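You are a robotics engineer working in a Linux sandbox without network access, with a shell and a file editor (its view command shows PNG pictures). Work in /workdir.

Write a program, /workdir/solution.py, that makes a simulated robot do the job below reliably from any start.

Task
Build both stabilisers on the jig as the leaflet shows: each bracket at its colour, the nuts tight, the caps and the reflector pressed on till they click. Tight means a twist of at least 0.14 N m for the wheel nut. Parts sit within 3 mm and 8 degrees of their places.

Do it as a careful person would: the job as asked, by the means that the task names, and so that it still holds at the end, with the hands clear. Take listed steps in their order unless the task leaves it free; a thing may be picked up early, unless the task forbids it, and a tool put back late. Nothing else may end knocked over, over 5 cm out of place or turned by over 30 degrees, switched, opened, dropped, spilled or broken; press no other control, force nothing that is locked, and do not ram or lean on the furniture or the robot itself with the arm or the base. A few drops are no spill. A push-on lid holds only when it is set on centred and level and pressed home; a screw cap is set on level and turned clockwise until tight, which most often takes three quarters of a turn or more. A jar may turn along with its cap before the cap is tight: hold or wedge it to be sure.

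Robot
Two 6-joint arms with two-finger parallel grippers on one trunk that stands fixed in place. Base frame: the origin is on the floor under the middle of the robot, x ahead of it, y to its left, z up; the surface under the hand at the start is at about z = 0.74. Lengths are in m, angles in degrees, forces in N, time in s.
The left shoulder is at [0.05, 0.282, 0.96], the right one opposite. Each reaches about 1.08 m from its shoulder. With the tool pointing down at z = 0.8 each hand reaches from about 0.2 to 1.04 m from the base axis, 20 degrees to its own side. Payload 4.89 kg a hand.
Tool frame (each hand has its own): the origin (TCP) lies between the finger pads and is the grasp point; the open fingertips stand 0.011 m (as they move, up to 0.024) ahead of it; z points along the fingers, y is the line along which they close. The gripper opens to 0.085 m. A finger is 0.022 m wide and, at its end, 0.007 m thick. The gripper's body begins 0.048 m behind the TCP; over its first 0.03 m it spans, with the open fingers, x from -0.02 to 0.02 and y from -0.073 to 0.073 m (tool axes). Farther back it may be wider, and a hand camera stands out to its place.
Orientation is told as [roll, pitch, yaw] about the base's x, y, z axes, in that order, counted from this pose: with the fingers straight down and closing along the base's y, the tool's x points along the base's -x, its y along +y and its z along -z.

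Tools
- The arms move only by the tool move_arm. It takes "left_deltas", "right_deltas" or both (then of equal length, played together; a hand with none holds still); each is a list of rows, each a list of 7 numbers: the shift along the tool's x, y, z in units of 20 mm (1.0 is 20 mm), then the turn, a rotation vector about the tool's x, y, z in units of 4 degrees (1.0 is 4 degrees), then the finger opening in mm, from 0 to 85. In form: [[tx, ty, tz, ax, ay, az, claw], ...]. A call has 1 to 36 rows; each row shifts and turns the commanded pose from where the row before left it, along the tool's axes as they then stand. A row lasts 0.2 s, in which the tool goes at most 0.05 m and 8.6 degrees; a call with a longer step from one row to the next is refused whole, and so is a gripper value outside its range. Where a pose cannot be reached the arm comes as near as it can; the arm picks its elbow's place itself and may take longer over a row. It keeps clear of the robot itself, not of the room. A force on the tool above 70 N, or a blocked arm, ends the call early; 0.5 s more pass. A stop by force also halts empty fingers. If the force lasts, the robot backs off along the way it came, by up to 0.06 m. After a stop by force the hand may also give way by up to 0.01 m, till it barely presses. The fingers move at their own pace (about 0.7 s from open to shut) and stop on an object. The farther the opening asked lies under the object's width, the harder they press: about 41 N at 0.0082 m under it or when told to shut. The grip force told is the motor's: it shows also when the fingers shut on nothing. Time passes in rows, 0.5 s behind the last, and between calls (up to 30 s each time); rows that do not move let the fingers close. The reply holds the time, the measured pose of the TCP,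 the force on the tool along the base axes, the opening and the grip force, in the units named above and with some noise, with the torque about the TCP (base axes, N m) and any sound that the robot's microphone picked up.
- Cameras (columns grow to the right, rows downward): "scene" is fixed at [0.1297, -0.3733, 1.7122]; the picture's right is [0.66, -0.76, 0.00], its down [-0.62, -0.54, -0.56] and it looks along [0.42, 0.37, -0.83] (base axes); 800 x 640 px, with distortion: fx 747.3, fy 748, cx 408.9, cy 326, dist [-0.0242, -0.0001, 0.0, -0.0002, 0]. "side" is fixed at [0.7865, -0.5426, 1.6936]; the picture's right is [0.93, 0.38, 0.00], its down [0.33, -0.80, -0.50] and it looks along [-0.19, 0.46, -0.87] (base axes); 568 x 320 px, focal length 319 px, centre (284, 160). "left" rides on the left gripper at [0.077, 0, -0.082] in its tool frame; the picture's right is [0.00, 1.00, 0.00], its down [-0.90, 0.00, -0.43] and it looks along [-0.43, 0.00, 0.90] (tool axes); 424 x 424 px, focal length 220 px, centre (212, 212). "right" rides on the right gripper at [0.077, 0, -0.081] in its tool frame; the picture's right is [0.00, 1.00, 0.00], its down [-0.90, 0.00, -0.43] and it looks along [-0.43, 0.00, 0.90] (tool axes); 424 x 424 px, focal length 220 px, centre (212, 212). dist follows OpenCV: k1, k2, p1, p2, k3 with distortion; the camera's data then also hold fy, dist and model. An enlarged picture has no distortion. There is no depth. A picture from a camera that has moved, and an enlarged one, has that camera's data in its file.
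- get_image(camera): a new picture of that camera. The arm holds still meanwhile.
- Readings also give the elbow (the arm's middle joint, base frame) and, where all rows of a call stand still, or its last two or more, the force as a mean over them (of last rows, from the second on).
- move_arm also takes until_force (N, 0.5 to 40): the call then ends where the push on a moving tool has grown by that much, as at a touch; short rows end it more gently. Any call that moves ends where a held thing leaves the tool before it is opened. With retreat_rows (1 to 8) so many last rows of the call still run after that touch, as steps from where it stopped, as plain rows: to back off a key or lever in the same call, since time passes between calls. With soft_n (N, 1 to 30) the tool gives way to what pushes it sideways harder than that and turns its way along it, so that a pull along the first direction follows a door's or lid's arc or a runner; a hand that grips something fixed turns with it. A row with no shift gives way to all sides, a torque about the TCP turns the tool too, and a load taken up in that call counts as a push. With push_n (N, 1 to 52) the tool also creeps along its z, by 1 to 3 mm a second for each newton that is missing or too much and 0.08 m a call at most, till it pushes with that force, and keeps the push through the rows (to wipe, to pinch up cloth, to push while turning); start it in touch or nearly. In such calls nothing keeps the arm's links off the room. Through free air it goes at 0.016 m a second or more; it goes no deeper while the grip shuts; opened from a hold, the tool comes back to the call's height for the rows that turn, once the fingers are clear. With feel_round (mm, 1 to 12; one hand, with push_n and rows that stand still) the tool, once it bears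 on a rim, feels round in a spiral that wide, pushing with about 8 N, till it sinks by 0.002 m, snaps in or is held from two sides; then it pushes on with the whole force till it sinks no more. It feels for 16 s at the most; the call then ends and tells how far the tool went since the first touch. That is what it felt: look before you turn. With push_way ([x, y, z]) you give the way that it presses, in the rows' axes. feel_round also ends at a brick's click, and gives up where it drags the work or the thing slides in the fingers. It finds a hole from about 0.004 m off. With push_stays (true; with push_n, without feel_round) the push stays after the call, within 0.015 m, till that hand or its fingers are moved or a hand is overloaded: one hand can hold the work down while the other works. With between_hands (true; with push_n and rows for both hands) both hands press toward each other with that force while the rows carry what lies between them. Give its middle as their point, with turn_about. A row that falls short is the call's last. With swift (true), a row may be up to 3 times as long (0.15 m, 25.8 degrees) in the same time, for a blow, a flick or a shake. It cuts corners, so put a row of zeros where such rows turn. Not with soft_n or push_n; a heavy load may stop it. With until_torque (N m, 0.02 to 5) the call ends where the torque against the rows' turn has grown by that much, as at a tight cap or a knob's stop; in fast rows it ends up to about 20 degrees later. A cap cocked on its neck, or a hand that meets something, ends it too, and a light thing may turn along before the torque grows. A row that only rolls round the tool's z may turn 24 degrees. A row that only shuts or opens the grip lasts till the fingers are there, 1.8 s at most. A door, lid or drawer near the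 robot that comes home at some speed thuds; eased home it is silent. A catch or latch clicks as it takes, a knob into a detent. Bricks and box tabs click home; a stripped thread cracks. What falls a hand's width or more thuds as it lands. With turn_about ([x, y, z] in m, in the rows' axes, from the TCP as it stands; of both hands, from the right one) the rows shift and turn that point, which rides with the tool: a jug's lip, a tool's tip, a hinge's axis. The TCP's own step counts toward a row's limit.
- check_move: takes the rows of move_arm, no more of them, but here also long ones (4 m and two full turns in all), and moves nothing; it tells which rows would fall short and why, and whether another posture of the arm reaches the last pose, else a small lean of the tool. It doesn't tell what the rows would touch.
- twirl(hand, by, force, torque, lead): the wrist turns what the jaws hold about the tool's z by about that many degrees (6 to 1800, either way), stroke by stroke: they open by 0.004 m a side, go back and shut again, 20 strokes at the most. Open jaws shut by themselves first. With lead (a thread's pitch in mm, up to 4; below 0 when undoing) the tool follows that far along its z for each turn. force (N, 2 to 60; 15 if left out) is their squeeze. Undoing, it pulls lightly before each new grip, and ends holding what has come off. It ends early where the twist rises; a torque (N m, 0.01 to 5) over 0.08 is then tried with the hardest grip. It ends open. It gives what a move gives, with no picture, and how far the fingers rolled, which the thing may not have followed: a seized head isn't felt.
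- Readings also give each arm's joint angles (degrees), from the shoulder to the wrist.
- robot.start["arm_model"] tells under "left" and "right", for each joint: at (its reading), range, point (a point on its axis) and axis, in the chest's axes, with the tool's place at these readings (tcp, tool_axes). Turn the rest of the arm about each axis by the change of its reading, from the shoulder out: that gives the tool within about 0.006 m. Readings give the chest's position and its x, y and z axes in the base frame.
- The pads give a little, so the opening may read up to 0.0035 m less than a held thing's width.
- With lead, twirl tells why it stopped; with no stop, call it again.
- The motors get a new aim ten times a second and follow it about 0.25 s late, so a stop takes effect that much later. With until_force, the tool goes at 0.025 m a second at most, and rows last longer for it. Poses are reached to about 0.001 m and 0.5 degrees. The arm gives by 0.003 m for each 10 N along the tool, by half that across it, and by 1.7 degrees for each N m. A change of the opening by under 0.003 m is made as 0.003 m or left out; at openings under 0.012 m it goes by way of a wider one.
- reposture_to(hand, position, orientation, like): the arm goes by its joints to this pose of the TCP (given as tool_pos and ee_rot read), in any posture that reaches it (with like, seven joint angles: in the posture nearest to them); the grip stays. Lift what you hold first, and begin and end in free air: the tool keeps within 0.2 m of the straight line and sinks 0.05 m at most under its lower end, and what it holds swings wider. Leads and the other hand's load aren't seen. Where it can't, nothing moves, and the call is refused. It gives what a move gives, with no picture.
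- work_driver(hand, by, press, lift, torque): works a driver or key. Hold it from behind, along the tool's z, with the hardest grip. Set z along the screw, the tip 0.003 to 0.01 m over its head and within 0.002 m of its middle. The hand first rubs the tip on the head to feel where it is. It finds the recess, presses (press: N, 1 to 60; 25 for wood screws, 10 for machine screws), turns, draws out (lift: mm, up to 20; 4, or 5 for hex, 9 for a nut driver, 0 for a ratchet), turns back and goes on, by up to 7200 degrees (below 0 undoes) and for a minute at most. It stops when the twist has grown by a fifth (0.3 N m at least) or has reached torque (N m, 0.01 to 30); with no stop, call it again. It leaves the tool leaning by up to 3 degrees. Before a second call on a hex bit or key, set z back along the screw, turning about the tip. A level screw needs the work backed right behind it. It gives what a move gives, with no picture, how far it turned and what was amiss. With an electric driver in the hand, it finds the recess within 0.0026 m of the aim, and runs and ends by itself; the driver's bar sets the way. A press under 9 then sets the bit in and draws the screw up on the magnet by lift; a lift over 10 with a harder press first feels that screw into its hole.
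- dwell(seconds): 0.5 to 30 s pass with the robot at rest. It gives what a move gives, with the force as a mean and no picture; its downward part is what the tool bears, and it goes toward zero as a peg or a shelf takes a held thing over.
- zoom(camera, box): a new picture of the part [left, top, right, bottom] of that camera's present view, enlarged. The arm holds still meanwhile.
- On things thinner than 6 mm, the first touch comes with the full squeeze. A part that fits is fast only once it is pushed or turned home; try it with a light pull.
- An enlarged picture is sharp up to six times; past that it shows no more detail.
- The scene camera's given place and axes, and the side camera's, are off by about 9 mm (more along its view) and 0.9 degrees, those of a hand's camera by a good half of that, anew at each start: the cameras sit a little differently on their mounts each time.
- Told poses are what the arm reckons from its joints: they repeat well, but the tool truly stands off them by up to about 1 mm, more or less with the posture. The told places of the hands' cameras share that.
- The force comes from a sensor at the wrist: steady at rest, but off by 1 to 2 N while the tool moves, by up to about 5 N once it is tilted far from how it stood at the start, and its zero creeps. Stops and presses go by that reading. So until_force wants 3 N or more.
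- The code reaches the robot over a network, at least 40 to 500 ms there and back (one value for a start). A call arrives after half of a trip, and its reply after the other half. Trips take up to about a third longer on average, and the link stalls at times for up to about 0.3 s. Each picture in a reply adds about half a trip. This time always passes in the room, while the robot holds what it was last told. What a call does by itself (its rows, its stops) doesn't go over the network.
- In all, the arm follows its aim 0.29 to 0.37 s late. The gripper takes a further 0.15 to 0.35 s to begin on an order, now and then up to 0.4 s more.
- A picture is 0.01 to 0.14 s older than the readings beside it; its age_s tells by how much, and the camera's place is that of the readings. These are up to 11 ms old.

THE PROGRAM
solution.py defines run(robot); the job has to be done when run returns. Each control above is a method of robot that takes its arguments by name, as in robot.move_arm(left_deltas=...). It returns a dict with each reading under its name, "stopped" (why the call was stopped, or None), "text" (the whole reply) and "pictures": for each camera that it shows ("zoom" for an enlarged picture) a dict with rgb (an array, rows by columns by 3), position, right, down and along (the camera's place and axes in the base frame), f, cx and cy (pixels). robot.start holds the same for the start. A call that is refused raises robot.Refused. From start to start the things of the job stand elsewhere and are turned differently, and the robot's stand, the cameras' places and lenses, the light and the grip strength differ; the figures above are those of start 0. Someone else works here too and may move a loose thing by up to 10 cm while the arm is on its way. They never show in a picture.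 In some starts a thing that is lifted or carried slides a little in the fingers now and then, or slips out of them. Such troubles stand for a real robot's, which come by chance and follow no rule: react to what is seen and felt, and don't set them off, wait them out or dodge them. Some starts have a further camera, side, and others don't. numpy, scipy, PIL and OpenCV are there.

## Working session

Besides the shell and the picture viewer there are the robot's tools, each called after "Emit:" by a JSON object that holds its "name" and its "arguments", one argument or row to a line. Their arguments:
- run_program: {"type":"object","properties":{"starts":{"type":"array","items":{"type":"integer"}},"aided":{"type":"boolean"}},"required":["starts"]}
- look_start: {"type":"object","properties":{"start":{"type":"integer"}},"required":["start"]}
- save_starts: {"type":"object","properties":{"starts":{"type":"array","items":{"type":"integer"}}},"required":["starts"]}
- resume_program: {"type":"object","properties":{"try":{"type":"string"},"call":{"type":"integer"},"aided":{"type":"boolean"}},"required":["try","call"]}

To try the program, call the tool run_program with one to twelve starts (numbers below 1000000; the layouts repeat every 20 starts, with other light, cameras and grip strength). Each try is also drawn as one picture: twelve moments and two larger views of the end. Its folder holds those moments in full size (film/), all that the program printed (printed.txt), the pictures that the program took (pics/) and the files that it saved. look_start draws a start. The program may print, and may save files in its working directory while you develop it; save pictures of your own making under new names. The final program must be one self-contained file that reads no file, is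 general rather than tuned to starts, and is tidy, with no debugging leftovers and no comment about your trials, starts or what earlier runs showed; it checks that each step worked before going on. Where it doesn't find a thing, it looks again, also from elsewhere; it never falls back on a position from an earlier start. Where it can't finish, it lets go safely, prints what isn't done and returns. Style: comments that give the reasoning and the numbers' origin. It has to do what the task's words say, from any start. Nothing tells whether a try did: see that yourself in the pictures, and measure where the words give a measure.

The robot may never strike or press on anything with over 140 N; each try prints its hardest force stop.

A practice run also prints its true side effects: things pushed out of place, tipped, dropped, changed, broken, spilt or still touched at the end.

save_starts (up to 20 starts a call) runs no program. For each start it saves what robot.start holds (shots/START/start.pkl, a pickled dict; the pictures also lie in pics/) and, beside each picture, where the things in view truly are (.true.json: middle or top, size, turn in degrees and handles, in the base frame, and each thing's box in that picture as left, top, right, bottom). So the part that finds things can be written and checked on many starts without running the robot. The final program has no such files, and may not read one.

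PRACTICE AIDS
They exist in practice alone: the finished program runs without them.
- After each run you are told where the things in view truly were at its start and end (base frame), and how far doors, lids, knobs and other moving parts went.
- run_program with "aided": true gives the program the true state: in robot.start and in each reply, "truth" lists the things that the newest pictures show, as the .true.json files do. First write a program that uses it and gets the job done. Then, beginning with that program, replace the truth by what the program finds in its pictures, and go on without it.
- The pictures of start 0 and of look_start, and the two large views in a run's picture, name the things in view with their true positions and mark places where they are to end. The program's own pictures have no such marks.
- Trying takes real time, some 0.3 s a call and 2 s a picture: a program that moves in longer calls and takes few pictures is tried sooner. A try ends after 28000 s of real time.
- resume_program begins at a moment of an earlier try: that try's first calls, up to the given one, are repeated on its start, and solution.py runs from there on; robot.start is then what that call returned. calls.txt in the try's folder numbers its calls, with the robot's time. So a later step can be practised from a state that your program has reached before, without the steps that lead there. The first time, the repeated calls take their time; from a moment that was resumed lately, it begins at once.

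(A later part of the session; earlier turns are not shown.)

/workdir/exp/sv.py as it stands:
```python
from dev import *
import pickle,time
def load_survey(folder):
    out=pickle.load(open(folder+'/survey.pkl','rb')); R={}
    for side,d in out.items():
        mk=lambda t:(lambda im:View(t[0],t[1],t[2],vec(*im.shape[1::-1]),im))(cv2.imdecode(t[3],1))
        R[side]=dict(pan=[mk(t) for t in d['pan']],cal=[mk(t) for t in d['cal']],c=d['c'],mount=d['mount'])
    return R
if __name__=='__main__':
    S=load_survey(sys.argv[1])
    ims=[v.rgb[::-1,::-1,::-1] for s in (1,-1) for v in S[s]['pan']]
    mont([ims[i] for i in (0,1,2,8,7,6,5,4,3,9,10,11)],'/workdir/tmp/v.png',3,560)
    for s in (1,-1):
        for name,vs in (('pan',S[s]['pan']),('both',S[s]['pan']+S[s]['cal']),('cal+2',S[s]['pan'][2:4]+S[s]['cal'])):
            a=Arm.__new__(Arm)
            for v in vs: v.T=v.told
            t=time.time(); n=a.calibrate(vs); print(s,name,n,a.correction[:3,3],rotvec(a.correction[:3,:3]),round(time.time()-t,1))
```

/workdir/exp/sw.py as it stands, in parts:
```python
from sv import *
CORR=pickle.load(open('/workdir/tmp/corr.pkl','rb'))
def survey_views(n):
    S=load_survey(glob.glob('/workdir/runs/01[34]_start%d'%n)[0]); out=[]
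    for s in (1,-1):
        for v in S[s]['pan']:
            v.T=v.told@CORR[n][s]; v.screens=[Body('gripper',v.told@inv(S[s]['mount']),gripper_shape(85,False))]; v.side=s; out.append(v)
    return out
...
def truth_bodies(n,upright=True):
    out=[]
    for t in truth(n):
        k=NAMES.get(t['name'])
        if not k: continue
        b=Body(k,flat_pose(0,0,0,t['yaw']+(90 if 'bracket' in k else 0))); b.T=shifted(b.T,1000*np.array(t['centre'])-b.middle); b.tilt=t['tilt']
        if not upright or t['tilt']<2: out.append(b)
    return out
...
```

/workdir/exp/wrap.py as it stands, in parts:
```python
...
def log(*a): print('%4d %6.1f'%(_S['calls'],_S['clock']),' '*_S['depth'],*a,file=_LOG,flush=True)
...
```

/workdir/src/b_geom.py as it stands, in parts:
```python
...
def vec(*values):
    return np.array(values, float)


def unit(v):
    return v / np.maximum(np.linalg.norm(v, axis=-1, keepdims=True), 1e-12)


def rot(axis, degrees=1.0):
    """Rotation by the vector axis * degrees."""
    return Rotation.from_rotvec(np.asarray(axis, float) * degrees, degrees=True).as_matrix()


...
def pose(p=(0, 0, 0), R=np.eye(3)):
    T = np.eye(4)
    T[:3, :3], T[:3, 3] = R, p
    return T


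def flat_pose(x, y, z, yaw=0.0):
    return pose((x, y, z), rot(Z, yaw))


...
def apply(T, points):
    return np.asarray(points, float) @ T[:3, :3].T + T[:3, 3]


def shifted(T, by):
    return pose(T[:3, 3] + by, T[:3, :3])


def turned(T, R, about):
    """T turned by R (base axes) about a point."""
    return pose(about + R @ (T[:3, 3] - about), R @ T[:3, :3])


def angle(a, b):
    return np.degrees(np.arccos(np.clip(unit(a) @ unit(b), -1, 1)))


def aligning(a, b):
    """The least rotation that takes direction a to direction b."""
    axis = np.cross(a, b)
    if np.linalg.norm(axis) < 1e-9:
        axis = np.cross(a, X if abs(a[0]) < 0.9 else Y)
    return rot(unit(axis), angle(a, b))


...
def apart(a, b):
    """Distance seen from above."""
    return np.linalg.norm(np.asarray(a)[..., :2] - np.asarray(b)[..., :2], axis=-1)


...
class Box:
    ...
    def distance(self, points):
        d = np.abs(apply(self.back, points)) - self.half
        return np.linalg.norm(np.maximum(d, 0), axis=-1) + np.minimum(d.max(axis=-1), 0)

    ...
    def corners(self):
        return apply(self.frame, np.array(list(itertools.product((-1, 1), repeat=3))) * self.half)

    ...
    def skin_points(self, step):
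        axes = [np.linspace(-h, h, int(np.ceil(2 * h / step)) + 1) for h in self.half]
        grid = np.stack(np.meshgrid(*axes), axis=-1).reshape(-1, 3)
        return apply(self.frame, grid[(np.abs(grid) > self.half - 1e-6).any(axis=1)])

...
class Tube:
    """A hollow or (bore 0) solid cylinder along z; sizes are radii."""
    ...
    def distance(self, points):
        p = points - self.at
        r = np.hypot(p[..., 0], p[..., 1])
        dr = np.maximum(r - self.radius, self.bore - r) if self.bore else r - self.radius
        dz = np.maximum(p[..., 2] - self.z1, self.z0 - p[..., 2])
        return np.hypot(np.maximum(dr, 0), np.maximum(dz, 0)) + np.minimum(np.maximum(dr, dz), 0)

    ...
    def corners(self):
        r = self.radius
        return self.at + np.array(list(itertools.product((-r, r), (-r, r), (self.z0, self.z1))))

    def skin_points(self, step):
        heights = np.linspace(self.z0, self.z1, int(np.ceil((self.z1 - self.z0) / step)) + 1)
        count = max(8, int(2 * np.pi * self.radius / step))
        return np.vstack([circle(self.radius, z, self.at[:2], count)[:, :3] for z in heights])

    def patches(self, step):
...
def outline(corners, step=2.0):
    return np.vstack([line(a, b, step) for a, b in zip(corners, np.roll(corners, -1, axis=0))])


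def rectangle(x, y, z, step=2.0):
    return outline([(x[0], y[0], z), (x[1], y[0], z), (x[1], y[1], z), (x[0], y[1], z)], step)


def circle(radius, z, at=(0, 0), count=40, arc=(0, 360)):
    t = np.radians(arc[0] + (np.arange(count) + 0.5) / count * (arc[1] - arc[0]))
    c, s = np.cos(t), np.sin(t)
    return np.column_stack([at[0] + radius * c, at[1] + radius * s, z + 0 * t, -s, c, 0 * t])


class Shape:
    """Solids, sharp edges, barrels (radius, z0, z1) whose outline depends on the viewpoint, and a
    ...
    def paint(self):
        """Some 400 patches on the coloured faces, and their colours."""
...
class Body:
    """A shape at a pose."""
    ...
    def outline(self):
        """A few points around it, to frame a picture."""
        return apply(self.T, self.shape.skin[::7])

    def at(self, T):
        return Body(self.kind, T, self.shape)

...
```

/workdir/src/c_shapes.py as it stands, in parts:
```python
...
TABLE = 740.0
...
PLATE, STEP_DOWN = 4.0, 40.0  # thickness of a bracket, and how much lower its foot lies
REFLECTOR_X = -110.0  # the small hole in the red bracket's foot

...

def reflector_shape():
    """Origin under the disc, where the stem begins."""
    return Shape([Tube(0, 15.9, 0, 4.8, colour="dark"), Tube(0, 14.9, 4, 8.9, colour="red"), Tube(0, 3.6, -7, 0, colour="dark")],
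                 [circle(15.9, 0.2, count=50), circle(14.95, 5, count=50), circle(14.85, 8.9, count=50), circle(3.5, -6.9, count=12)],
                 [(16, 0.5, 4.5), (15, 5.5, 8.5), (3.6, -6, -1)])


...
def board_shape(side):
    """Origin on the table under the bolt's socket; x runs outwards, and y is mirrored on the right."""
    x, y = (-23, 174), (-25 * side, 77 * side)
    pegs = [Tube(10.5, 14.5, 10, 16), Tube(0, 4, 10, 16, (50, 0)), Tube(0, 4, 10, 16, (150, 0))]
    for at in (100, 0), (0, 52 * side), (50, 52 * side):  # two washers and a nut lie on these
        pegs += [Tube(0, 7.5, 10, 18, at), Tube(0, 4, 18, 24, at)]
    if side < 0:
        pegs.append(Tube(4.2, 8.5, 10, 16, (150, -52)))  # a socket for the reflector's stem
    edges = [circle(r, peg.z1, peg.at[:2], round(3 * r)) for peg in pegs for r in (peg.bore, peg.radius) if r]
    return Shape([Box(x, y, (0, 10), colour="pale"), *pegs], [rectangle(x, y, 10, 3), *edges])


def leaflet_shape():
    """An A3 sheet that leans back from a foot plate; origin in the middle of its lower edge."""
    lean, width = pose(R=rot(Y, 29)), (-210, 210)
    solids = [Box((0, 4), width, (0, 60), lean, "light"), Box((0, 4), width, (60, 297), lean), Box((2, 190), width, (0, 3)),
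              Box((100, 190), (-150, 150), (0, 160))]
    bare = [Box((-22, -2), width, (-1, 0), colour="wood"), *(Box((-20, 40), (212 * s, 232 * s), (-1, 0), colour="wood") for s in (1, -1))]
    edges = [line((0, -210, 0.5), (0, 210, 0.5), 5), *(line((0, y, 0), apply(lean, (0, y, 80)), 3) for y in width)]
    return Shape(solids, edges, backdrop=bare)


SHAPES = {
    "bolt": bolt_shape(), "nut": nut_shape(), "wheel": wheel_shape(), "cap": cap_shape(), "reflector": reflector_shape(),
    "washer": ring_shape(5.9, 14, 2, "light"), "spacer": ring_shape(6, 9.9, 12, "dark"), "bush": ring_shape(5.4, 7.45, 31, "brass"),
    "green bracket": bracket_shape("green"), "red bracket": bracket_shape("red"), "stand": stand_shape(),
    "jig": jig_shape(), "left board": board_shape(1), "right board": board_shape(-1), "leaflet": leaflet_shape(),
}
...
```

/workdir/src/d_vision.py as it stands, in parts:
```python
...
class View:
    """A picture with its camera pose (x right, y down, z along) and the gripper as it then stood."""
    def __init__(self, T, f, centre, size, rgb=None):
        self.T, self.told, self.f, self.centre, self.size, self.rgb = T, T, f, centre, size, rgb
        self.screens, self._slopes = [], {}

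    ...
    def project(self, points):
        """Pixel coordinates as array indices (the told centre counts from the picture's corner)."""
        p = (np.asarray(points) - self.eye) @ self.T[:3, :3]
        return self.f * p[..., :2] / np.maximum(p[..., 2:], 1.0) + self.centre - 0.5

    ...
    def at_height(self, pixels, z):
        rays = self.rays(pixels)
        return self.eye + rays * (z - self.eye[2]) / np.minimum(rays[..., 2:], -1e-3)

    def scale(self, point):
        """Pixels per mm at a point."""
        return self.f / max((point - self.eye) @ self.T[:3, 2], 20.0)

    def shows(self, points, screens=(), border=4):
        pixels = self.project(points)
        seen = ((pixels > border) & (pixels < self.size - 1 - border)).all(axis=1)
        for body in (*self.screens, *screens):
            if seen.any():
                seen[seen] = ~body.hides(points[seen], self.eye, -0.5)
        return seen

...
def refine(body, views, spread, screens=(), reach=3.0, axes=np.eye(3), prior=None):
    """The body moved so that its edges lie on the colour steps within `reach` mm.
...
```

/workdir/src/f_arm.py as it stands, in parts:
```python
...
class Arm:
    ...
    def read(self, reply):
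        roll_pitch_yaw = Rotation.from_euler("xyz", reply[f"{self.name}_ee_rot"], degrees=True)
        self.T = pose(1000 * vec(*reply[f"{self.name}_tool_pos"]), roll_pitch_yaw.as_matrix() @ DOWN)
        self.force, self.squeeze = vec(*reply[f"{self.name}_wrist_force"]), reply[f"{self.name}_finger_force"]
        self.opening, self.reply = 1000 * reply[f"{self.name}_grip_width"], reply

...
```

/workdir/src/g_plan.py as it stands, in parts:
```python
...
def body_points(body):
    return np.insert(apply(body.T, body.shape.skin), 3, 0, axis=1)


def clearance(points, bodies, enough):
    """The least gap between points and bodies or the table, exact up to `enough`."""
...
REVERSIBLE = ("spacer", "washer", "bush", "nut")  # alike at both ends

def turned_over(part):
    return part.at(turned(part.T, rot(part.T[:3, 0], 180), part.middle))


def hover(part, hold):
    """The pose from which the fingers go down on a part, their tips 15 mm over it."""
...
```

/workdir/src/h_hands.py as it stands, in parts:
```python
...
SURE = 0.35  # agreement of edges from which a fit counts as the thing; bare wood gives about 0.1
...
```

```bash
cd /workdir && sed -i 's/rot(Y, 29)/rot(Y, 27)/' src/c_shapes.py && python3 - <<'E'
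s=open('src/c_shapes.py').read()
s=s.replace('''    return Shape([Box(x, y, (0, 10), colour="pale"), *pegs], [rectangle(x, y, 10, 3), *edges])''','''    return Shape([Box(x, y, (0, 10), colour="pale"), Tube(0, 10.5, 9, 10.1, colour="dark"), *pegs], [rectangle(x, y, 10, 3), *edges])''')
open('src/c_shapes.py','w').write(s)
s=open('src/d_vision.py').read()
s=s.replace("self.screens, self._slopes = [], {}","self.screens, self.wood, self._slopes = [], None, {}")
open('src/d_vision.py','w').write(s)
E
cat > src/e_find.py <<'E'


# ------------------------------------------------------------------------------------ finding things by their colours

COLOURS = ["wood", "pale", "light", "dark", "brass", "pink", "red", "green", "blue", "foreign"]
RANDOM = np.random.default_rng(0)


def ramp(x, low, high):
    return np.clip((x - low) / (high - low), 0, 1)


def tints(rgb):
    """Logarithms of red over green, of blue over green, and of green."""
    r, g, b = np.moveaxis(np.log(rgb.astype(np.float32) + 4), -1, 0)
    return np.stack([r - g, b - g, g], axis=-1)


def commonest_tint(views):
    """The tint of the table's wood, which is the reference that takes out a camera's colour cast."""
    samples = np.vstack([tints(cv2.blur(view.rgb, (5, 5))[::8, ::8]).reshape(-1, 3) for view in views])
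    middle = np.median(samples, axis=0)
    for width in 0.1, 0.05, 0.03, 0.03:
        middle = np.median(samples[apart(samples, middle) < width], axis=0)
    return middle.astype(np.float32)


def colour_evidence(rgb, wood):
    """For each of COLOURS a map from -1 (not that colour) to 1.  The limits lie in the gaps between the
    things' tints: against the wood, grey is at red -0.21 and blue 0.3, the paler boards at red -0.05."""
    red, blue, bright = np.moveaxis(tints(rgb) - wood, -1, 0)
    bare = np.hypot(red, blue) < 0.08
    bright -= np.median(bright[bare]) if bare.mean() > 0.03 else 0
    soft = cv2.GaussianBlur(red, (0, 0), 1.2)
    hueless = ramp(red, 0.3, 0.15) * ramp(red, -0.45, -0.33) * ramp(blue, 0.55, 0.45) * ramp(blue, -0.32, -0.2)
    grey, wooden = hueless * ramp(blue, 0.04, 0.14), hueless * ramp(np.abs(blue), 0.13, 0.07)
    maps = [wooden, wooden * ramp(soft, -0.012, -0.04), grey * ramp(bright, -0.6, -0.3),
            np.maximum(grey * ramp(bright, 0.3, -0.1), hueless * ramp(bright, -0.5, -0.9)),
            ramp(blue, -0.14, -0.28) * ramp(red, 0.55, 0.4) * ramp(red, -0.25, -0.1),
            ramp(red, 0.05, 0.25) * ramp(blue, 0.45, 0.6), ramp(red, 0.3, 0.55) * ramp(blue, 0.6, 0.45) * ramp(blue, -0.4, -0.25),
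            ramp(red, -0.38, -0.6) * ramp(blue, 0.35, 0.2), ramp(red, -0.28, -0.4) * ramp(blue, 0.38, 0.5),
            np.maximum(ramp(np.hypot(red + 0.02, blue), 0.07, 0.13), ramp(bright, -0.7, -1.0))]
    return 2 * np.float32(maps) - 1


# What gives each kind away: a spot of this colour and radius.
SPOTS = {"jig": ("blue", 22), "leaflet": ("light", 60), "left board": ("pale", 50), "right board": ("pale", 50), "stand": ("pale", 22),
         "wheel": ("light", 40), "green bracket": ("green", 14), "red bracket": ("red", 14), "cap": ("pink", 19),
         "reflector": ("red", 14), "bush": ("brass", 8), "bolt": ("dark", 5), "washer": ("light", 13), "nut": ("light", 9),
         "spacer": ("dark", 10)}
FIXTURES = ("jig", "leaflet", "left board", "right board", "stand")  # these stand level on the table
CELL = 2.0  # mm per cell of a top view


def turned_over(part):
    return part.at(turned(part.T, rot(part.T[:3, 1], 180), part.middle))


class Search:
    """Pictures of a part of the bench, and what in them is not yet accounted for."""

    def __init__(self, views, low, high, known=()):
        self.views, self.known, self.coarse, self.evidence = views, [], [], []
        self.low, self.cells = vec(*low[:2], TABLE), tuple(int(n) for n in np.subtract(high, low)[:2] / CELL)
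        for view in views:
            shrink = max(1, round(view.scale(view.at_height(view.size / 2, TABLE))))  # to about a pixel per mm
            width, height = (view.size // shrink).astype(int)
            rgb = cv2.resize(view.rgb[:height * shrink, :width * shrink], (width, height), interpolation=cv2.INTER_AREA)
            self.coarse.append(View(view.T, view.f / shrink, view.centre / shrink, vec(width, height)))
            self.evidence.append(colour_evidence(rgb, view.wood))
            self.evidence[-1][:, [0, -1]] = self.evidence[-1][:, :, [0, -1]] = 0  # all that is out of view lands here
            for body in view.screens:
                self.evidence[-1][:, self.silhouette(self.coarse[-1], body, body.shape.solids, 3)] = 0
        for body in known:
            self.account_for(body)

    @staticmethod
    def silhouette(view, body, solids, margin):
        mask = np.zeros(view.size[::-1].astype(int), np.uint8)
        for solid in solids:
            points = solid.corners() if isinstance(solid, Box) else solid.skin_points(max(solid.radius / 4, 3))
            pixels = np.clip(view.project(apply(body.T, points)), -1e4, 1e4)
            cv2.fillConvexPoly(mask, cv2.convexHull(np.round(pixels).astype(np.int32)), 1)
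        return cv2.dilate(mask, np.ones((2 * margin + 1, 2 * margin + 1), np.uint8)) > 0

    def account_for(self, body):
        """Its own colours no longer count where it is seen, and what is missing there may be hidden by it."""
        self.known.append(body)
        solids = body.shape.solids
        for view, evidence in zip(self.coarse, self.evidence):
            hidden = self.silhouette(view, body, [s for s in solids if s.colour != "pale"], 0)
            evidence[:, hidden] = np.maximum(evidence[:, hidden], 0)
            for colour in {s.colour for s in solids} - {None}:
                evidence[COLOURS.index(colour), self.silhouette(view, body, [s for s in solids if s.colour == colour], 1)] = 0
            whole = self.silhouette(view, body, [s for s in solids if s.colour != "pale"], 3)
            evidence[slice(None) if body.kind == "leaflet" else -1, whole] = 0  # the print has all colours

    def from_above(self, colour, height):
        """How many pictures show a colour, less how many don't, on a level over the table; and how many tell."""
        total, telling = np.zeros((2, *self.cells[::-1]), np.float32)
        for view, evidence in zip(self.coarse, self.evidence):
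            lens = np.array([[view.f, 0, view.centre[0] - 0.5], [0, view.f, view.centre[1] - 0.5], [0, 0, 1]])
            plane = np.column_stack([CELL * X, CELL * Y, self.low + height * Z - view.eye])
            level = cv2.warpPerspective(evidence[COLOURS.index(colour)], lens @ view.T[:3, :3].T @ plane, self.cells,
                                        flags=cv2.INTER_LINEAR | cv2.WARP_INVERSE_MAP)
            total, telling = total + level, telling + np.abs(level)
        return total, telling

    def spots(self, kind):
        """Points where the pictures agree on a spot like that of a kind, the clearest first."""
        (colour, radius), heights, levels = SPOTS[kind], (8, 22, 36, 50, 64), []
        for height in heights[:1] if SPOTS[kind][0] == "pale" or kind == "leaflet" else heights:
            total, telling = self.from_above(colour, height)
            share = ((total + telling) / (2 * telling + 1)) ** 2
            levels.append(cv2.GaussianBlur(share, (0, 0), 0.5 * radius / CELL) - cv2.GaussianBlur(share, (0, 0), 1.6 * radius / CELL))
        levels = np.array(levels)
        while levels.max() > 0.04:
            level, row, column = np.unravel_index(levels.argmax(), levels.shape)
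            yield self.low + (CELL * column, CELL * row, heights[level])
            near = round(1.5 * radius / CELL) + 3
            levels[:, max(row - near, 0):row + near, max(column - near, 0):column + near] = 0

    def rate(self, shape, turns, middles, views, every=1):
        """For many poses of a shape: the area seen in the right colours less that in wrong ones, and their sum."""
        patches, colours = shape.paint
        patches, colours = np.float32(patches[::every]), np.array([COLOURS.index(c) for c in colours[::every]])
        turns = np.float32(turns).transpose(0, 2, 1)
        points, normals = np.float32(patches[:, :3] - shape.middle) @ turns + np.float32(middles)[:, None], patches[:, 3:] @ turns
        right = seen = np.zeros(len(turns))
        for i in views:
            view, evidence = self.coarse[i], self.evidence[i]
            rays = points - np.float32(view.eye)
            local = rays @ np.float32(view.T[:3, :3])
            depth = np.maximum(local[..., 2], 1)
            column, row = (np.clip(view.f * local[..., k] / depth + view.centre[k], 0, view.size[k] - 1).astype(int) for k in (0, 1))
            votes = evidence[colours, row, column] * np.maximum(-np.einsum("ijk,ijk->ij", rays, normals), 0) / depth
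            right, seen = right + votes.sum(axis=1), seen + np.abs(votes).sum(axis=1)
        return right, seen

    def climb(self, kind, spot):
        """The pose near a spot that covers the right colours best: many random ones, the better bred on."""
        shape, level = SHAPES[kind], kind in FIXTURES
        views = [i for i, view in enumerate(self.coarse) if view.shows(spot[None], border=-shape.radius / 3)[0]]
        count = 1500 if shape.radius > 30 else 400
        free = vec(0, 0, 1) if level else np.ones(3)
        turns = Rotation.from_rotvec(RANDOM.uniform(-1, 1, (count, 1)) * Z * (0.3 if kind == "leaflet" else np.pi))
        turns = turns if level else Rotation.random(count, random_state=RANDOM)
        anchors = shape.paint[0][np.array(shape.paint[1]) == SPOTS[kind][0], :3] - shape.middle
        middles = spot - turns.apply(RANDOM.choice(anchors, count))
        if level:
            middles += RANDOM.normal(0, 0.5 * SPOTS[kind][1], (count, 3))
            middles[:, 2] = TABLE + shape.middle[2]
        turns = turns.as_matrix()
        scores = self.rate(shape, turns, middles, views, 3)[0]
        for stride, kept in zip(np.geomspace(1.5 * np.sqrt(shape.radius), 0.4, 36), np.geomspace(48, 2, 36).round().astype(int)):
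            best = np.argsort(-scores)[:kept]
            turns, middles = np.repeat(turns[best], 8, axis=0), np.repeat(middles[best], 8, axis=0)
            steps = RANDOM.normal(0, stride, (2, 8 * kept, 3)) * RANDOM.random((2, 8 * kept, 1))
            steps[:, ::8] = 0
            turns = Rotation.from_rotvec(steps[0] * free * 1.5 / shape.radius).as_matrix() @ turns
            middles = middles + steps[1] * (1 - free if level else free)
            scores = self.rate(shape, turns, middles, views, 3 if kept > 12 else 1)[0]
            best = scores.reshape(kept, 8).argmax(axis=1) + 8 * np.arange(kept)
            turns, middles, scores = turns[best], middles[best], scores[best]
        best = scores.argmax()
        return Body(kind, pose(middles[best] - turns[best] @ shape.middle, turns[best]))

    def purity(self, body):
        """From -1 to 1: how far the body, where it is seen, has its own colours."""
        right, seen = self.rate(body.shape, body.T[None, :3, :3], body.middle[None], range(len(self.views)))
        return right[0] / (seen[0] + 100)

    def sharpened(self, body):
        """The body fitted by its edges.  Colours say little about which way round it is, so those are tried."""
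        views = [view for view in self.views if view.shows(body.outline(), border=0).any()]
        near = [b for b in self.known if apart(b.middle, body.middle) < b.shape.radius + body.shape.radius + 100]
        if body.kind in FIXTURES:
            ways = [body, body.at(turned(body.T, rot(Z, 180), body.middle))][:1 if body.kind in ("jig", "leaflet") else 2]
            return max((refine(b, views, (4, 4, 0.1, 0.01, 0.01, 3), near, 4.0) for b in ways), key=lambda b: b.score)
        ways = [body] if body.kind in REVERSIBLE else [body, turned_over(body)]
        if body.kind in ("bolt", "nut"):
            ways = [b.at(b.T @ flat_pose(0, 0, 0, turn)) for b in ways for turn in (0, 20, 40)]
        fits = [refine(b, views, (2, 2, 2, 8, 8, 8), near, 2.5) for b in ways]
        best = max(fits, key=lambda b: b.score)
        # Most things stand upright or lie level; that is preferred where it fits nearly as well.
        for axis in Z, -Z, unit(best.axis * (1, 1, 0)):
            if angle(best.axis, axis) < 25:
                fit = refine(best.at(turned(best.T, aligning(best.axis, axis), best.middle)), views, (2, 2, 2, 0.1, 0.1, 8), near, 1.5)
                best = fit if fit.score > best.score - 0.02 else best
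        return best

    def find(self, kind, count):
        """Up to so many things of a kind; they are then accounted for."""
        found = []
        for spot in itertools.islice(self.spots(kind), 2 * count + 6):
            if any(body.distance(spot) < 8 for _, body in found):
                continue
            body = self.climb(kind, spot)
            if self.purity(body) > 0.2:
                body = self.sharpened(body)
                purity = self.purity(body)
                gap = clearance(body_points(body), self.known, 10)  # it neither floats nor sticks in something
                if DEBUG: print('   ', kind, spot, body.middle, 'tilt %.0f edge %.2f pur %.2f gap %.1f' % (angle(body.axis, Z), body.score, purity, gap))
                if body.score > 0.2 and purity > 0.2 and -4 < gap < 4:
                    found.append((body.score + 0.5 * purity, body))
        kept = []
        for _, body in sorted(found, key=lambda entry: -entry[0]):
            if len(kept) < count and all(np.linalg.norm(body.middle - b.middle) > 0.8 * b.shape.extent[:2].min() for b in kept):
                kept.append(body)
                self.account_for(body)
        return kept
DEBUG = False
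E
python3 - <<'E'
s=open('/workdir/src/g_plan.py').read()
s=s.replace('''def turned_over(part):
    return part.at(turned(part.T, rot(part.T[:3, 0], 180), part.middle))


''','')
open('/workdir/src/g_plan.py','w').write(s)
E
cd exp && cat > d1.py <<'E'
import sys,os
exec(open('/workdir/exp/dev.py').read()); exec(open('/workdir/exp/sv.py').read().split("if __name__")[0].replace('from dev import *','')); exec(open('/workdir/exp/sw.py').read().replace('from sv import *',''))
STOCK={"jig":1,"leaflet":2,"wheel":2,"left board":1,"right board":1,"stand":2,"green bracket":1,"red bracket":1,"cap":2,"reflector":1,"bush":2,"bolt":2,"washer":4,"nut":2,"spacer":2}
def prep(n):
    V=survey_views(n)
    for s in (1,-1):
        w=commonest_tint([v for v in V if v.side==s])
        for v in V:
            if v.side==s: v.wood=w
    return V
def detect(n):
    V=prep(n); S=Search(V,(250,-900),(1150,650))
    for k,c in STOCK.items():
        t=time.time(); f=S.find(k,c)
        if DEBUG: print(k,len(f),'%.1fs'%(time.time()-t))
    return V,S
def report(n,S):
    bad=[]
    for k,c in STOCK.items():
        m=sum(b.kind==k for b in S.known)
        if m<c: bad.append('%s %d/%d'%(k,m,c))
    for t in truth_bodies(n,False):
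        c=[b for b in S.known if b.kind==t.kind]
        if not c: continue
        b=min(c,key=lambda b:np.linalg.norm(b.middle-t.middle)); d=np.linalg.norm(b.middle-t.middle); tilt=angle(b.axis,Z)
        if t.kind in REVERSIBLE: tilt=min(tilt,180-tilt); t.tilt=min(t.tilt,180-t.tilt)
        if d>2.5 or abs(tilt-t.tilt)>6: bad.append('%s off %.1f tilt %.0f/%.0f'%(t.kind,d,tilt,t.tilt))
    return bad
if __name__=='__main__':
    DEBUG=len(sys.argv)==2
    for n in map(int,sys.argv[1:]):
        t=time.time(); V,S=detect(n); print(n,'%.0fs'%(time.time()-t),report(n,S),'min',*['%s %.2f'%(b.kind,b.score) for b in sorted(S.known,key=lambda b:b.score)[:3]],flush=True)
        pickle.dump([(b.kind,b.T,b.score) for b in S.known],open('/workdir/tmp/det%d.pkl'%n,'wb'))
E
python3 d1.py 7
```

```text
    jig [692.  16. 790.] [626.11  89.5  770.76] tilt 0 edge 0.51 pur 0.72 gap 0.3
    jig [676. 166. 804.] [626.11  89.5  770.76] tilt 0 edge 0.51 pur 0.72 gap 0.3
    jig [652.  14. 804.] [626.11  89.5  770.76] tilt 0 edge 0.51 pur 0.72 gap 0.3
jig 1 2.2s
    leaflet [772. 384. 748.] [856.1  156.03 871.41] tilt 0 edge 0.34 pur 0.53 gap -1.8
    leaflet [ 826. -462.  748.] [ 872.82 -618.69  871.43] tilt 0 edge 0.68 pur 0.78 gap -1.8
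    leaflet [ 872. -108.  748.] [857.46  45.31 871.41] tilt 0 edge 0.44 pur 0.79 gap -1.8
    leaflet [ 832. -286.  748.] [858.04  -6.37 871.41] tilt 0 edge 0.30 pur 0.61 gap -1.8
    leaflet [1028.  536.  748.] [1085.7   371.45  871.41] tilt 0 edge 0.36 pur 0.74 gap -1.8
    leaflet [1034. -330.  748.] [1084.83 -223.47  871.4 ] tilt 0 edge 0.32 pur 0.68 gap -1.8
leaflet 2 1.7s
    wheel [768. 378. 748.] [768.26 375.95 745.5 ] tilt 180 edge 0.60 pur 0.95 gap -9.5
    wheel [ 834. -286.  748.] [ 826.86 -284.77  746.1 ] tilt 180 edge 0.53 pur 0.96 gap -8.9
    wheel [1018. -410.  748.] [1071.01 -436.71  728.61] tilt 47 edge 0.06 pur 0.43 gap -64.7
    wheel [ 958. -326.  804.] [ 964.79 -325.79  783.08] tilt 36 edge 0.05 pur 0.22 gap -2.3
    wheel [ 962. -222.  804.] [ 948.79 -212.24  853.65] tilt 90 edge 0.04 pur 0.49 gap 10.0
    wheel [958. 272. 804.] [949.74 260.32 853.99] tilt 90 edge 0.06 pur 0.68 gap 6.0
wheel 0 2.1s
    left board [526. 408. 748.] [538.54 355.05 752.  ] tilt 0 edge 0.41 pur 0.62 gap -0.0
    left board [ 512. -176.  748.] [ 528.37 -162.54  751.99] tilt 0 edge 0.31 pur 0.58 gap -0.0
    left board [644. 354. 748.] [565.32 364.12 752.  ] tilt 0 edge 0.12 pur 0.30 gap -0.0
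    left board [ 974. -252.  748.] [929.61 -62.71 752.  ] tilt 0 edge 0.39 pur -0.70 gap -20.6
left board 1 1.0s
    right board [ 512. -176.  748.] [ 528.73 -162.61  751.99] tilt 0 edge 0.40 pur 0.61 gap -0.0
right board 1 0.9s
    stand [642. 388. 748.] [644.22 334.7  763.85] tilt 0 edge 0.55 pur 0.65 gap -0.1
    stand [ 644. -212.  748.] [ 531.08 -162.7   764.  ] tilt 0 edge 0.11 pur 0.00 gap -4.0
stand 1 1.2s
    green bracket [532. 196. 762.] [532.94 197.46 761.44] tilt 24 edge 0.66 pur 0.90 gap 0.7
    green bracket [ 588. -604.  790.] [ 595.34 -609.36  791.1 ] tilt 97 edge 0.12 pur 0.06 gap -24.7
    green bracket [ 602. -632.  762.] [ 602.31 -617.3   788.34] tilt 87 edge 0.08 pur 0.14 gap -38.4
    green bracket [ 610. -566.  776.] [ 598.75 -611.42  787.79] tilt 90 edge 0.07 pur 0.11 gap -36.3
    green bracket [532. 168. 790.] [532.32 198.01 762.61] tilt 42 edge 0.22 pur 0.72 gap -6.6
green bracket 1 1.6s
    red bracket [ 650. -138.  776.] [ 651.69 -140.68  770.7 ] tilt 0 edge 0.63 pur 0.90 gap 8.6
    red bracket [ 632. -720.  804.] [ 636.68 -695.38  851.32] tilt 41 edge 0.16 pur 0.47 gap 10.0
    red bracket [ 708. -788.  776.] [ 702.52 -783.16  776.93] tilt 116 edge 0.10 pur 0.20 gap -35.5
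    red bracket [ 624. -754.  748.] [ 631.12 -736.6   788.78] tilt 123 edge 0.15 pur 0.31 gap 10.0
    red bracket [ 658. -736.  776.] [ 629.84 -729.52  792.73] tilt 125 edge 0.17 pur 0.28 gap 10.0
    red bracket [ 720. -816.  748.] [ 711.15 -800.58  763.12] tilt 126 edge 0.05 pur 0.18 gap -57.0
    red bracket [ 540. -722.  804.] [ 550.77 -770.84  793.09] tilt 72 edge 0.34 pur 0.26 gap -16.6
red bracket 0 1.5s
    cap [362. 336. 748.] [361.93 339.13 748.15] tilt 154 edge 0.25 pur 0.81 gap -9.7
    cap [ 326. -218.  748.] [ 324.01 -217.56  754.89] tilt 0 edge 0.79 pur 0.91 gap 1.4
    cap [372. 370. 804.] [362.16 338.44 753.12] tilt 0 edge 0.83 pur 0.93 gap -0.4
cap 2 0.5s
    reflector [ 588. -382.  748.] [ 585.59 -381.8   747.14] tilt 0 edge 0.61 pur 0.86 gap -0.8
    reflector [ 650. -138.  776.] [ 650.2  -133.19  773.21] tilt 49 edge 0.19 pur 0.56 gap 10.0
    reflector [ 632. -720.  804.] [ 642.17 -735.64  785.6 ] tilt 37 edge 0.08 pur 0.86 gap 10.0
    reflector [ 708. -788.  776.] [ 682.88 -785.44  752.42] tilt 39 edge 0.01 pur 0.87 gap 1.7
    reflector [ 624. -754.  748.] [ 629.53 -772.91  724.43] tilt 148 edge 0.11 pur -0.91 gap -30.2
    reflector [ 658. -736.  776.] [ 637.99 -753.88  756.68] tilt 146 edge 0.12 pur -0.90 gap 1.7
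    reflector [ 720. -816.  748.] [ 709.54 -828.09  717.01] tilt 41 edge 0.01 pur 0.88 gap -34.1
    reflector [ 540. -722.  804.] [ 547.05 -787.43  819.52] tilt 44 edge 0.07 pur 0.90 gap 10.0
reflector 1 0.8s
    bush [580. 338. 762.] [580.4  338.68 764.7 ] tilt 180 edge 0.76 pur 0.77 gap -0.8
    bush [398.  24. 748.] [398.73  25.49 753.74] tilt 180 edge 0.56 pur 0.65 gap -1.8
    bush [ 636. -692.  804.] [ 634.66 -669.89  838.21] tilt 140 edge 0.18 pur 0.32 gap 10.0
    bush [ 726. -708.  748.] [ 734.17 -719.31  746.34] tilt 26 edge 0.17 pur 0.19 gap -10.8
    bush [558. 304. 804.] [575.46 331.76 773.49] tilt 90 edge 0.26 pur 0.15 gap 10.0
    bush [ 742. -728.  748.] [ 727.1  -709.64  753.08] tilt 26 edge 0.17 pur 0.18 gap -4.1
bush 2 1.0s
    bolt [ 664. -564.  748.] [ 656.68 -627.26  756.15] tilt 90 edge 0.12 pur 0.71 gap 7.2
    bolt [744. 366. 748.] [717.08 364.01 747.7 ] tilt 90 edge 0.13 pur 0.85 gap -1.4
    bolt [566. 280. 804.] [565.42 279.63 785.14] tilt 0 edge 0.57 pur 0.72 gap 0.0
    bolt [ 806. -288.  804.] [ 779.71 -257.73  758.25] tilt 111 edge 0.15 pur 0.78 gap 2.1
    bolt [464. 174. 748.] [493.67 180.69 737.43] tilt 100 edge 0.15 pur 0.83 gap -13.4
    bolt [ 606. -564.  748.] [ 652.31 -631.16  774.22] tilt 68 edge 0.13 pur 0.75 gap 10.0
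    bolt [788. 412. 748.] [786.2  419.84 771.78] tilt 138 edge 0.25 pur 0.34 gap 3.4
    bolt [700. 382. 804.] [712.76 375.56 759.1 ] tilt 90 edge 0.18 pur 0.87 gap 9.8
    bolt [ 604. -676.  748.] [ 638.97 -660.81  783.67] tilt 17 edge 0.11 pur 0.52 gap 7.3
    bolt [772. 378. 762.] [731.14 342.04 743.7 ] tilt 90 edge 0.08 pur 0.81 gap -5.9
bolt 2 4.1s
    washer [ 654. -112.  790.] [654.82 -91.86 789.16] tilt 180 edge 0.12 pur 0.95 gap 10.0
    washer [ 648. -164.  762.] [ 651.21 -177.77  750.8 ] tilt 180 edge 0.21 pur 0.95 gap 9.8
    washer [ 674. -466.  804.] [ 674.68 -468.31  811.13] tilt 141 edge 0.23 pur 0.90 gap 10.0
    washer [654. -86. 790.] [654.81 -92.07 788.96] tilt 0 edge 0.12 pur 0.95 gap 10.0
    washer [ 650. -192.  748.] [ 650.67 -177.66  751.22] tilt 0 edge 0.22 pur 0.95 gap 10.0
    washer [568. 382. 748.] [565.57 379.57 758.54] tilt 0 edge 0.84 pur 0.93 gap 5.3
    washer [514. 280. 748.] [513.45 279.49 759.12] tilt 180 edge 0.85 pur 0.94 gap 6.1
    washer [ 598. -468.  790.] [ 594.18 -468.75  812.9 ] tilt 37 edge 0.24 pur 0.81 gap 10.0
    washer [566.  56. 748.] [563.87  55.37 748.46] tilt 40 edge 0.26 pur 0.82 gap -4.0
    washer [ 552. -190.  748.] [ 549.   -191.45  760.58] tilt 0 edge 0.75 pur 0.94 gap 6.2
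    washer [656. -60. 790.] [654.6  -69.98 791.71] tilt 0 edge 0.39 pur 0.94 gap 10.0
    washer [758. 414. 762.] [753.44 379.23 752.55] tilt 35 edge 0.17 pur 0.93 gap 3.6
    washer [520. -84. 748.] [517.19 -83.85 761.9 ] tilt 0 edge 0.78 pur 0.94 gap 6.5
    washer [750. 346. 748.] [753.44 379.06 752.6 ] tilt 36 edge 0.17 pur 0.93 gap 3.6
washer 1 2.5s
    nut [ 648. -162.  762.] [ 645.27 -168.01  755.09] tilt 180 edge 0.13 pur 0.84 gap 10.0
    nut [ 658. -114.  776.] [652.48 -92.67 788.35] tilt 151 edge 0.10 pur 0.92 gap 10.0
    nut [ 682. -470.  790.] [ 677.9  -464.79  796.67] tilt 180 edge 0.12 pur 0.80 gap 10.0
    nut [ 550. -192.  748.] [ 550.47 -191.77  758.86] tilt 180 edge 0.24 pur 0.84 gap -3.1
    nut [650. -60. 790.] [650.9  -91.26 791.15] tilt 31 edge 0.12 pur 0.92 gap 10.0
    nut [664. -94. 762.] [652.47 -92.64 788.37] tilt 30 edge 0.10 pur 0.92 gap 10.0
    nut [564. 382. 748.] [569.76 381.12 756.21] tilt 144 edge 0.33 pur 0.80 gap -4.0
    nut [518. -84. 748.] [516.88 -83.97 757.29] tilt 0 edge 0.25 pur 0.82 gap -3.1
    nut [ 598. -468.  790.] [ 596.44 -464.71  793.07] tilt 129 edge 0.07 pur 0.69 gap 10.0
    nut [510. 280. 748.] [515.17 279.06 754.78] tilt 167 edge 0.27 pur 0.82 gap -3.5
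nut 2 2.3s
    spacer [464.   6. 748.] [463.65   5.22 749.2 ] tilt 180 edge 0.51 pur 0.86 gap 3.2
    spacer [424. 108. 748.] [423.45 109.43 747.53] tilt 180 edge 0.51 pur 0.87 gap 1.5
    spacer [ 678. -466.  790.] [ 679.44 -469.59  784.26] tilt 0 edge 0.14 pur 0.63 gap 10.0
    spacer [ 772. -288.  748.] [ 773.72 -286.39  749.37] tilt 0 edge 0.13 pur 0.80 gap 3.4
    spacer [714. 384. 748.] [712.45 370.07 750.98] tilt 96 edge 0.24 pur 0.95 gap 0.5
    spacer [ 776. -264.  748.] [ 779.02 -273.65  741.38] tilt 29 edge 0.11 pur 0.80 gap -8.6
    spacer [ 602. -472.  776.] [ 599.14 -469.89  786.88] tilt 0 edge 0.10 pur 0.77 gap 10.0
    spacer [742. 324. 748.] [728.07 344.2  742.78] tilt 0 edge 0.11 pur 0.75 gap -3.2
    spacer [722. 408. 748.] [716.24 389.54 751.49] tilt 22 edge 0.18 pur 0.63 gap 2.2
spacer 2 1.6s
7 26s ['wheel 0/2', 'stand 1/2', 'red bracket 0/1', 'washer 1/4', 'washer off 324.8 tilt 40/0', 'washer off 230.3 tilt 40/0', 'bolt off 374.7 tilt 0/0', 'spacer off 3.5 tilt 0/0', 'washer off 249.0 tilt 40/0', 'washer off 147.7 tilt 40/0', 'nut off 51.6 tilt 13/0'] min bolt 0.25 washer 0.26 nut 0.27
```

```bash
cd /workdir && python3 - <<'E'
s=open('src/b_geom.py').read()
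s=s.replace('''        return np.vstack([circle(self.radius, z, self.at[:2], count)[:, :3] for z in heights])
''','''        rings = [circle(self.radius, z, self.at[:2], count) for z in heights]
        return np.vstack(rings + [circle(self.bore + 0.5, z, self.at[:2], 8) for z in (self.z0, self.z1)])[:, :3]
''')
open('src/b_geom.py','w').write(s)
s=open('src/e_find.py').read()
a=s.index('    def sharpened'); b=s.index('        kept = []')
s=s[:a]+'''    def sharpened(self, body):
        """The body fitted by its edges, or None.  Colours say little about which way round it is, so those are tried."""
        views = [view for view in self.views if view.shows(body.outline(), border=0).any()]
        near = [b for b in self.known if apart(b.middle, body.middle) < b.shape.radius + body.shape.radius + 100]
        if body.kind in FIXTURES:
            ways = [body, body.at(turned(body.T, rot(Z, 180), body.middle))][:1 if body.kind in ("jig", "leaflet") else 2]
            fits = [refine(b, views, (6, 6, 0.1, 0.01, 0.01, 3), near, body.shape.radius / 22) for b in ways]
            return max((b for b in fits if clearance(body_points(b), near, 0) > -5), key=lambda b: b.score, default=None)
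        ways = [body] if body.kind in REVERSIBLE else [body, turned_over(body)]
        # Most things stand upright or lie level, which is preferred where it fits nearly as well.
        ways = [(b, 8, 0) for b in ways] + [(b.at(turned(b.T, aligning(b.axis, axis), b.middle)), 0.1, 0.03) for b in ways
                                            for axis in (Z, -Z, unit(b.axis * (1, 1, 0))) if angle(b.axis, axis) < 35]
        fits = []
        for (guess, tilt, bonus), turn in itertools.product(ways, (0, 20, 40) if body.kind in ("bolt", "nut") else [0]):
            fit = refine(guess.at(guess.T @ flat_pose(0, 0, 0, turn)), views, (3, 3, 4, tilt, tilt, 8), near, 3.0)
            drop = fall(fit, near)
            if drop is not None or "bracket" in body.kind:  # its stand is found after it
                fit.T = shifted(fit.T, -(drop or 0) * Z)
                fits.append((fit.score + bonus, fit))
        return max(fits, key=lambda entry: entry[0], default=(0, None))[1]

    def find(self, kind, count):
        """Up to so many things of a kind; they are then accounted for."""
        found = []
        for spot in itertools.islice(self.spots(kind), 2 * count + 8):
            if any(body.distance(spot) < 8 for _, body in found):
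                continue
            body = rough = self.climb(kind, spot)
            body = self.purity(body) > 0.2 and self.sharpened(body)
            if DEBUG: print('   ', kind, spot, rough.middle, 'tilt %.0f pur %.2f' % (angle(rough.axis, Z), self.purity(rough)), *((body.middle, 'tilt %.0f edge %.2f pur %.2f' % (angle(body.axis, Z), body.score, self.purity(body))) if body else ()))
            if body and body.score > (0.25 if kind in FIXTURES else SURE) and self.purity(body) > 0.2:
                found.append((body.score + 0.5 * self.purity(body), body))
'''+s[b:]
s=s.replace('''class Search:''','''def fall(body, others):
    """How far a body would sink till it rests; None if it floats, or sticks in something, by over 5 mm."""
    points, drops = body_points(body), np.arange(-5, 5.6, 0.5)
    gaps = np.array([clearance(points - (0, 0, drop, 0), others, 0.0) for drop in drops])
    drop = drops[gaps > gaps.max() - 0.3].max()
    return drop if drop < 5.1 and gaps.max() > -3 else None


class Search:''')
s=s.replace('''solid.skin_points(max(solid.radius / 4, 3))''','''solid.skin_points(max(solid.radius / 4, 2))''')
open('src/e_find.py','w').write(s)
s=open('exp/d1.py').read()
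s=s.replace('''"jig":1,"leaflet":2,"wheel":2,"left board":1,"right board":1,"stand":2,"green bracket":1,"red bracket":1,"cap":2,"reflector":1,''','''"jig":1,"wheel":2,"leaflet":2,"left board":1,"right board":1,"green bracket":1,"red bracket":1,"stand":2,"cap":2,"reflector":1,''')
open('exp/d1.py','w').write(s)
E
cd exp; export OMP_NUM_THREADS=1 OPENBLAS_NUM_THREADS=1; (python3 d1.py 0 1 2 3 4 5 6 7 8 9 > ../tmp/a.txt 2>&1 & python3 d1.py 10 11 12 13 14 15 16 17 18 19 > ../tmp/b.txt 2>&1; wait); cat ../tmp/a.txt ../tmp/b.txt
```

```text
0 37s ['wheel 0/2', 'stand 0/2', 'bolt 1/2', 'washer 2/4', 'nut 1/2', 'spacer 1/2', 'spacer off 531.8 tilt 0/90', 'bolt off 346.6 tilt 2/0', 'washer off 463.5 tilt 0/0', 'washer off 352.2 tilt 0/0'] min right board 0.34 left board 0.36 bush 0.52
10 39s ['wheel 0/2', 'bolt 1/2', 'bolt off 316.3 tilt 0/0', 'spacer off 2.6 tilt 0/0', 'spacer off 2.6 tilt 0/0'] min leaflet 0.35 spacer 0.36 left board 0.37
11 41s ['wheel 0/2', 'washer 2/4', 'nut 1/2', 'bolt off 383.8 tilt 0/0', 'washer off 477.0 tilt 0/0', 'washer off 382.8 tilt 0/0', 'nut off 481.5 tilt 0/0', 'cap off 10.6 tilt 180/0'] min stand 0.28 left board 0.33 right board 0.38
12 34s ['wheel 0/2', 'stand 0/2', 'bush 1/2', 'bolt 1/2', 'washer 2/4', 'nut 1/2', 'bolt off 232.4 tilt 0/0', 'washer off 315.7 tilt 0/0', 'bush off 329.8 tilt 90/0', 'washer off 207.0 tilt 0/0', 'bolt off 2.7 tilt 0/0', 'red bracket off 2.5 tilt 0/0', 'bush off 2.6 tilt 90/90', 'nut off 293.3 tilt 0/0', 'cap off 10.5 tilt 180/0'] min left board 0.33 cap 0.45 right board 0.49
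13 35s ['wheel 1/2', 'bolt 1/2', 'bolt off 310.1 tilt 0/0', 'wheel off 655.6 tilt 180/0', 'wheel off 3.0 tilt 180/0'] min left board 0.36 right board 0.41 stand 0.53
14 42s ['wheel 0/2', 'stand 1/2', 'reflector 0/1', 'bolt 1/2', 'washer 2/4', 'nut 1/2', 'bolt off 301.0 tilt 0/0', 'washer off 423.2 tilt 0/0', 'washer off 311.1 tilt 0/0'] min right board 0.35 left board 0.40 leaflet 0.43
15 39s ['wheel 0/2', 'left board 0/1', 'stand 1/2', 'cap 1/2', 'bolt 0/2', 'washer 0/4', 'nut 0/2', 'red bracket off 2.6 tilt 0/0', 'bush off 3.0 tilt 81/90'] min right board 0.36 bush 0.44 stand 0.44
16 38s ['wheel 0/2', 'right board 0/1', 'stand 0/2', 'bolt 1/2', 'washer 2/4', 'nut 1/2', 'spacer 1/2', 'bolt off 281.8 tilt 0/0', 'spacer off 347.0 tilt 0/90', 'washer off 324.6 tilt 0/0', 'washer off 303.4 tilt 0/0'] min leaflet 0.35 left board 0.39 jig 0.44
17 43s ['wheel 0/2', 'stand 0/2', 'cap 1/2', 'bolt 1/2', 'washer 2/4', 'nut 1/2', 'bolt off 2.6 tilt 0/0', 'bolt off 269.7 tilt 0/0', 'washer off 351.8 tilt 0/0', 'washer off 263.6 tilt 0/0'] min right board 0.29 left board 0.41 spacer 0.46
18 38s ['wheel 1/2', 'right board 0/1', 'stand 1/2', 'bolt 1/2', 'washer 2/4', 'nut 1/2', 'wheel off 2.9 tilt 180/0', 'bolt off 439.8 tilt 0/0', 'washer off 536.5 tilt 0/0', 'wheel off 761.0 tilt 180/0', 'washer off 429.1 tilt 0/0'] min left board 0.39 cap 0.43 spacer 0.45
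19 46s ['wheel 0/2', 'right board 0/1', 'stand 0/2', 'bolt 1/2', 'washer 2/4', 'nut 1/2', 'bolt off 396.6 tilt 0/0', 'washer off 457.0 tilt 0/0', 'washer off 419.0 tilt 0/0'] min cap 0.39 left board 0.43 leaflet 0.49
```

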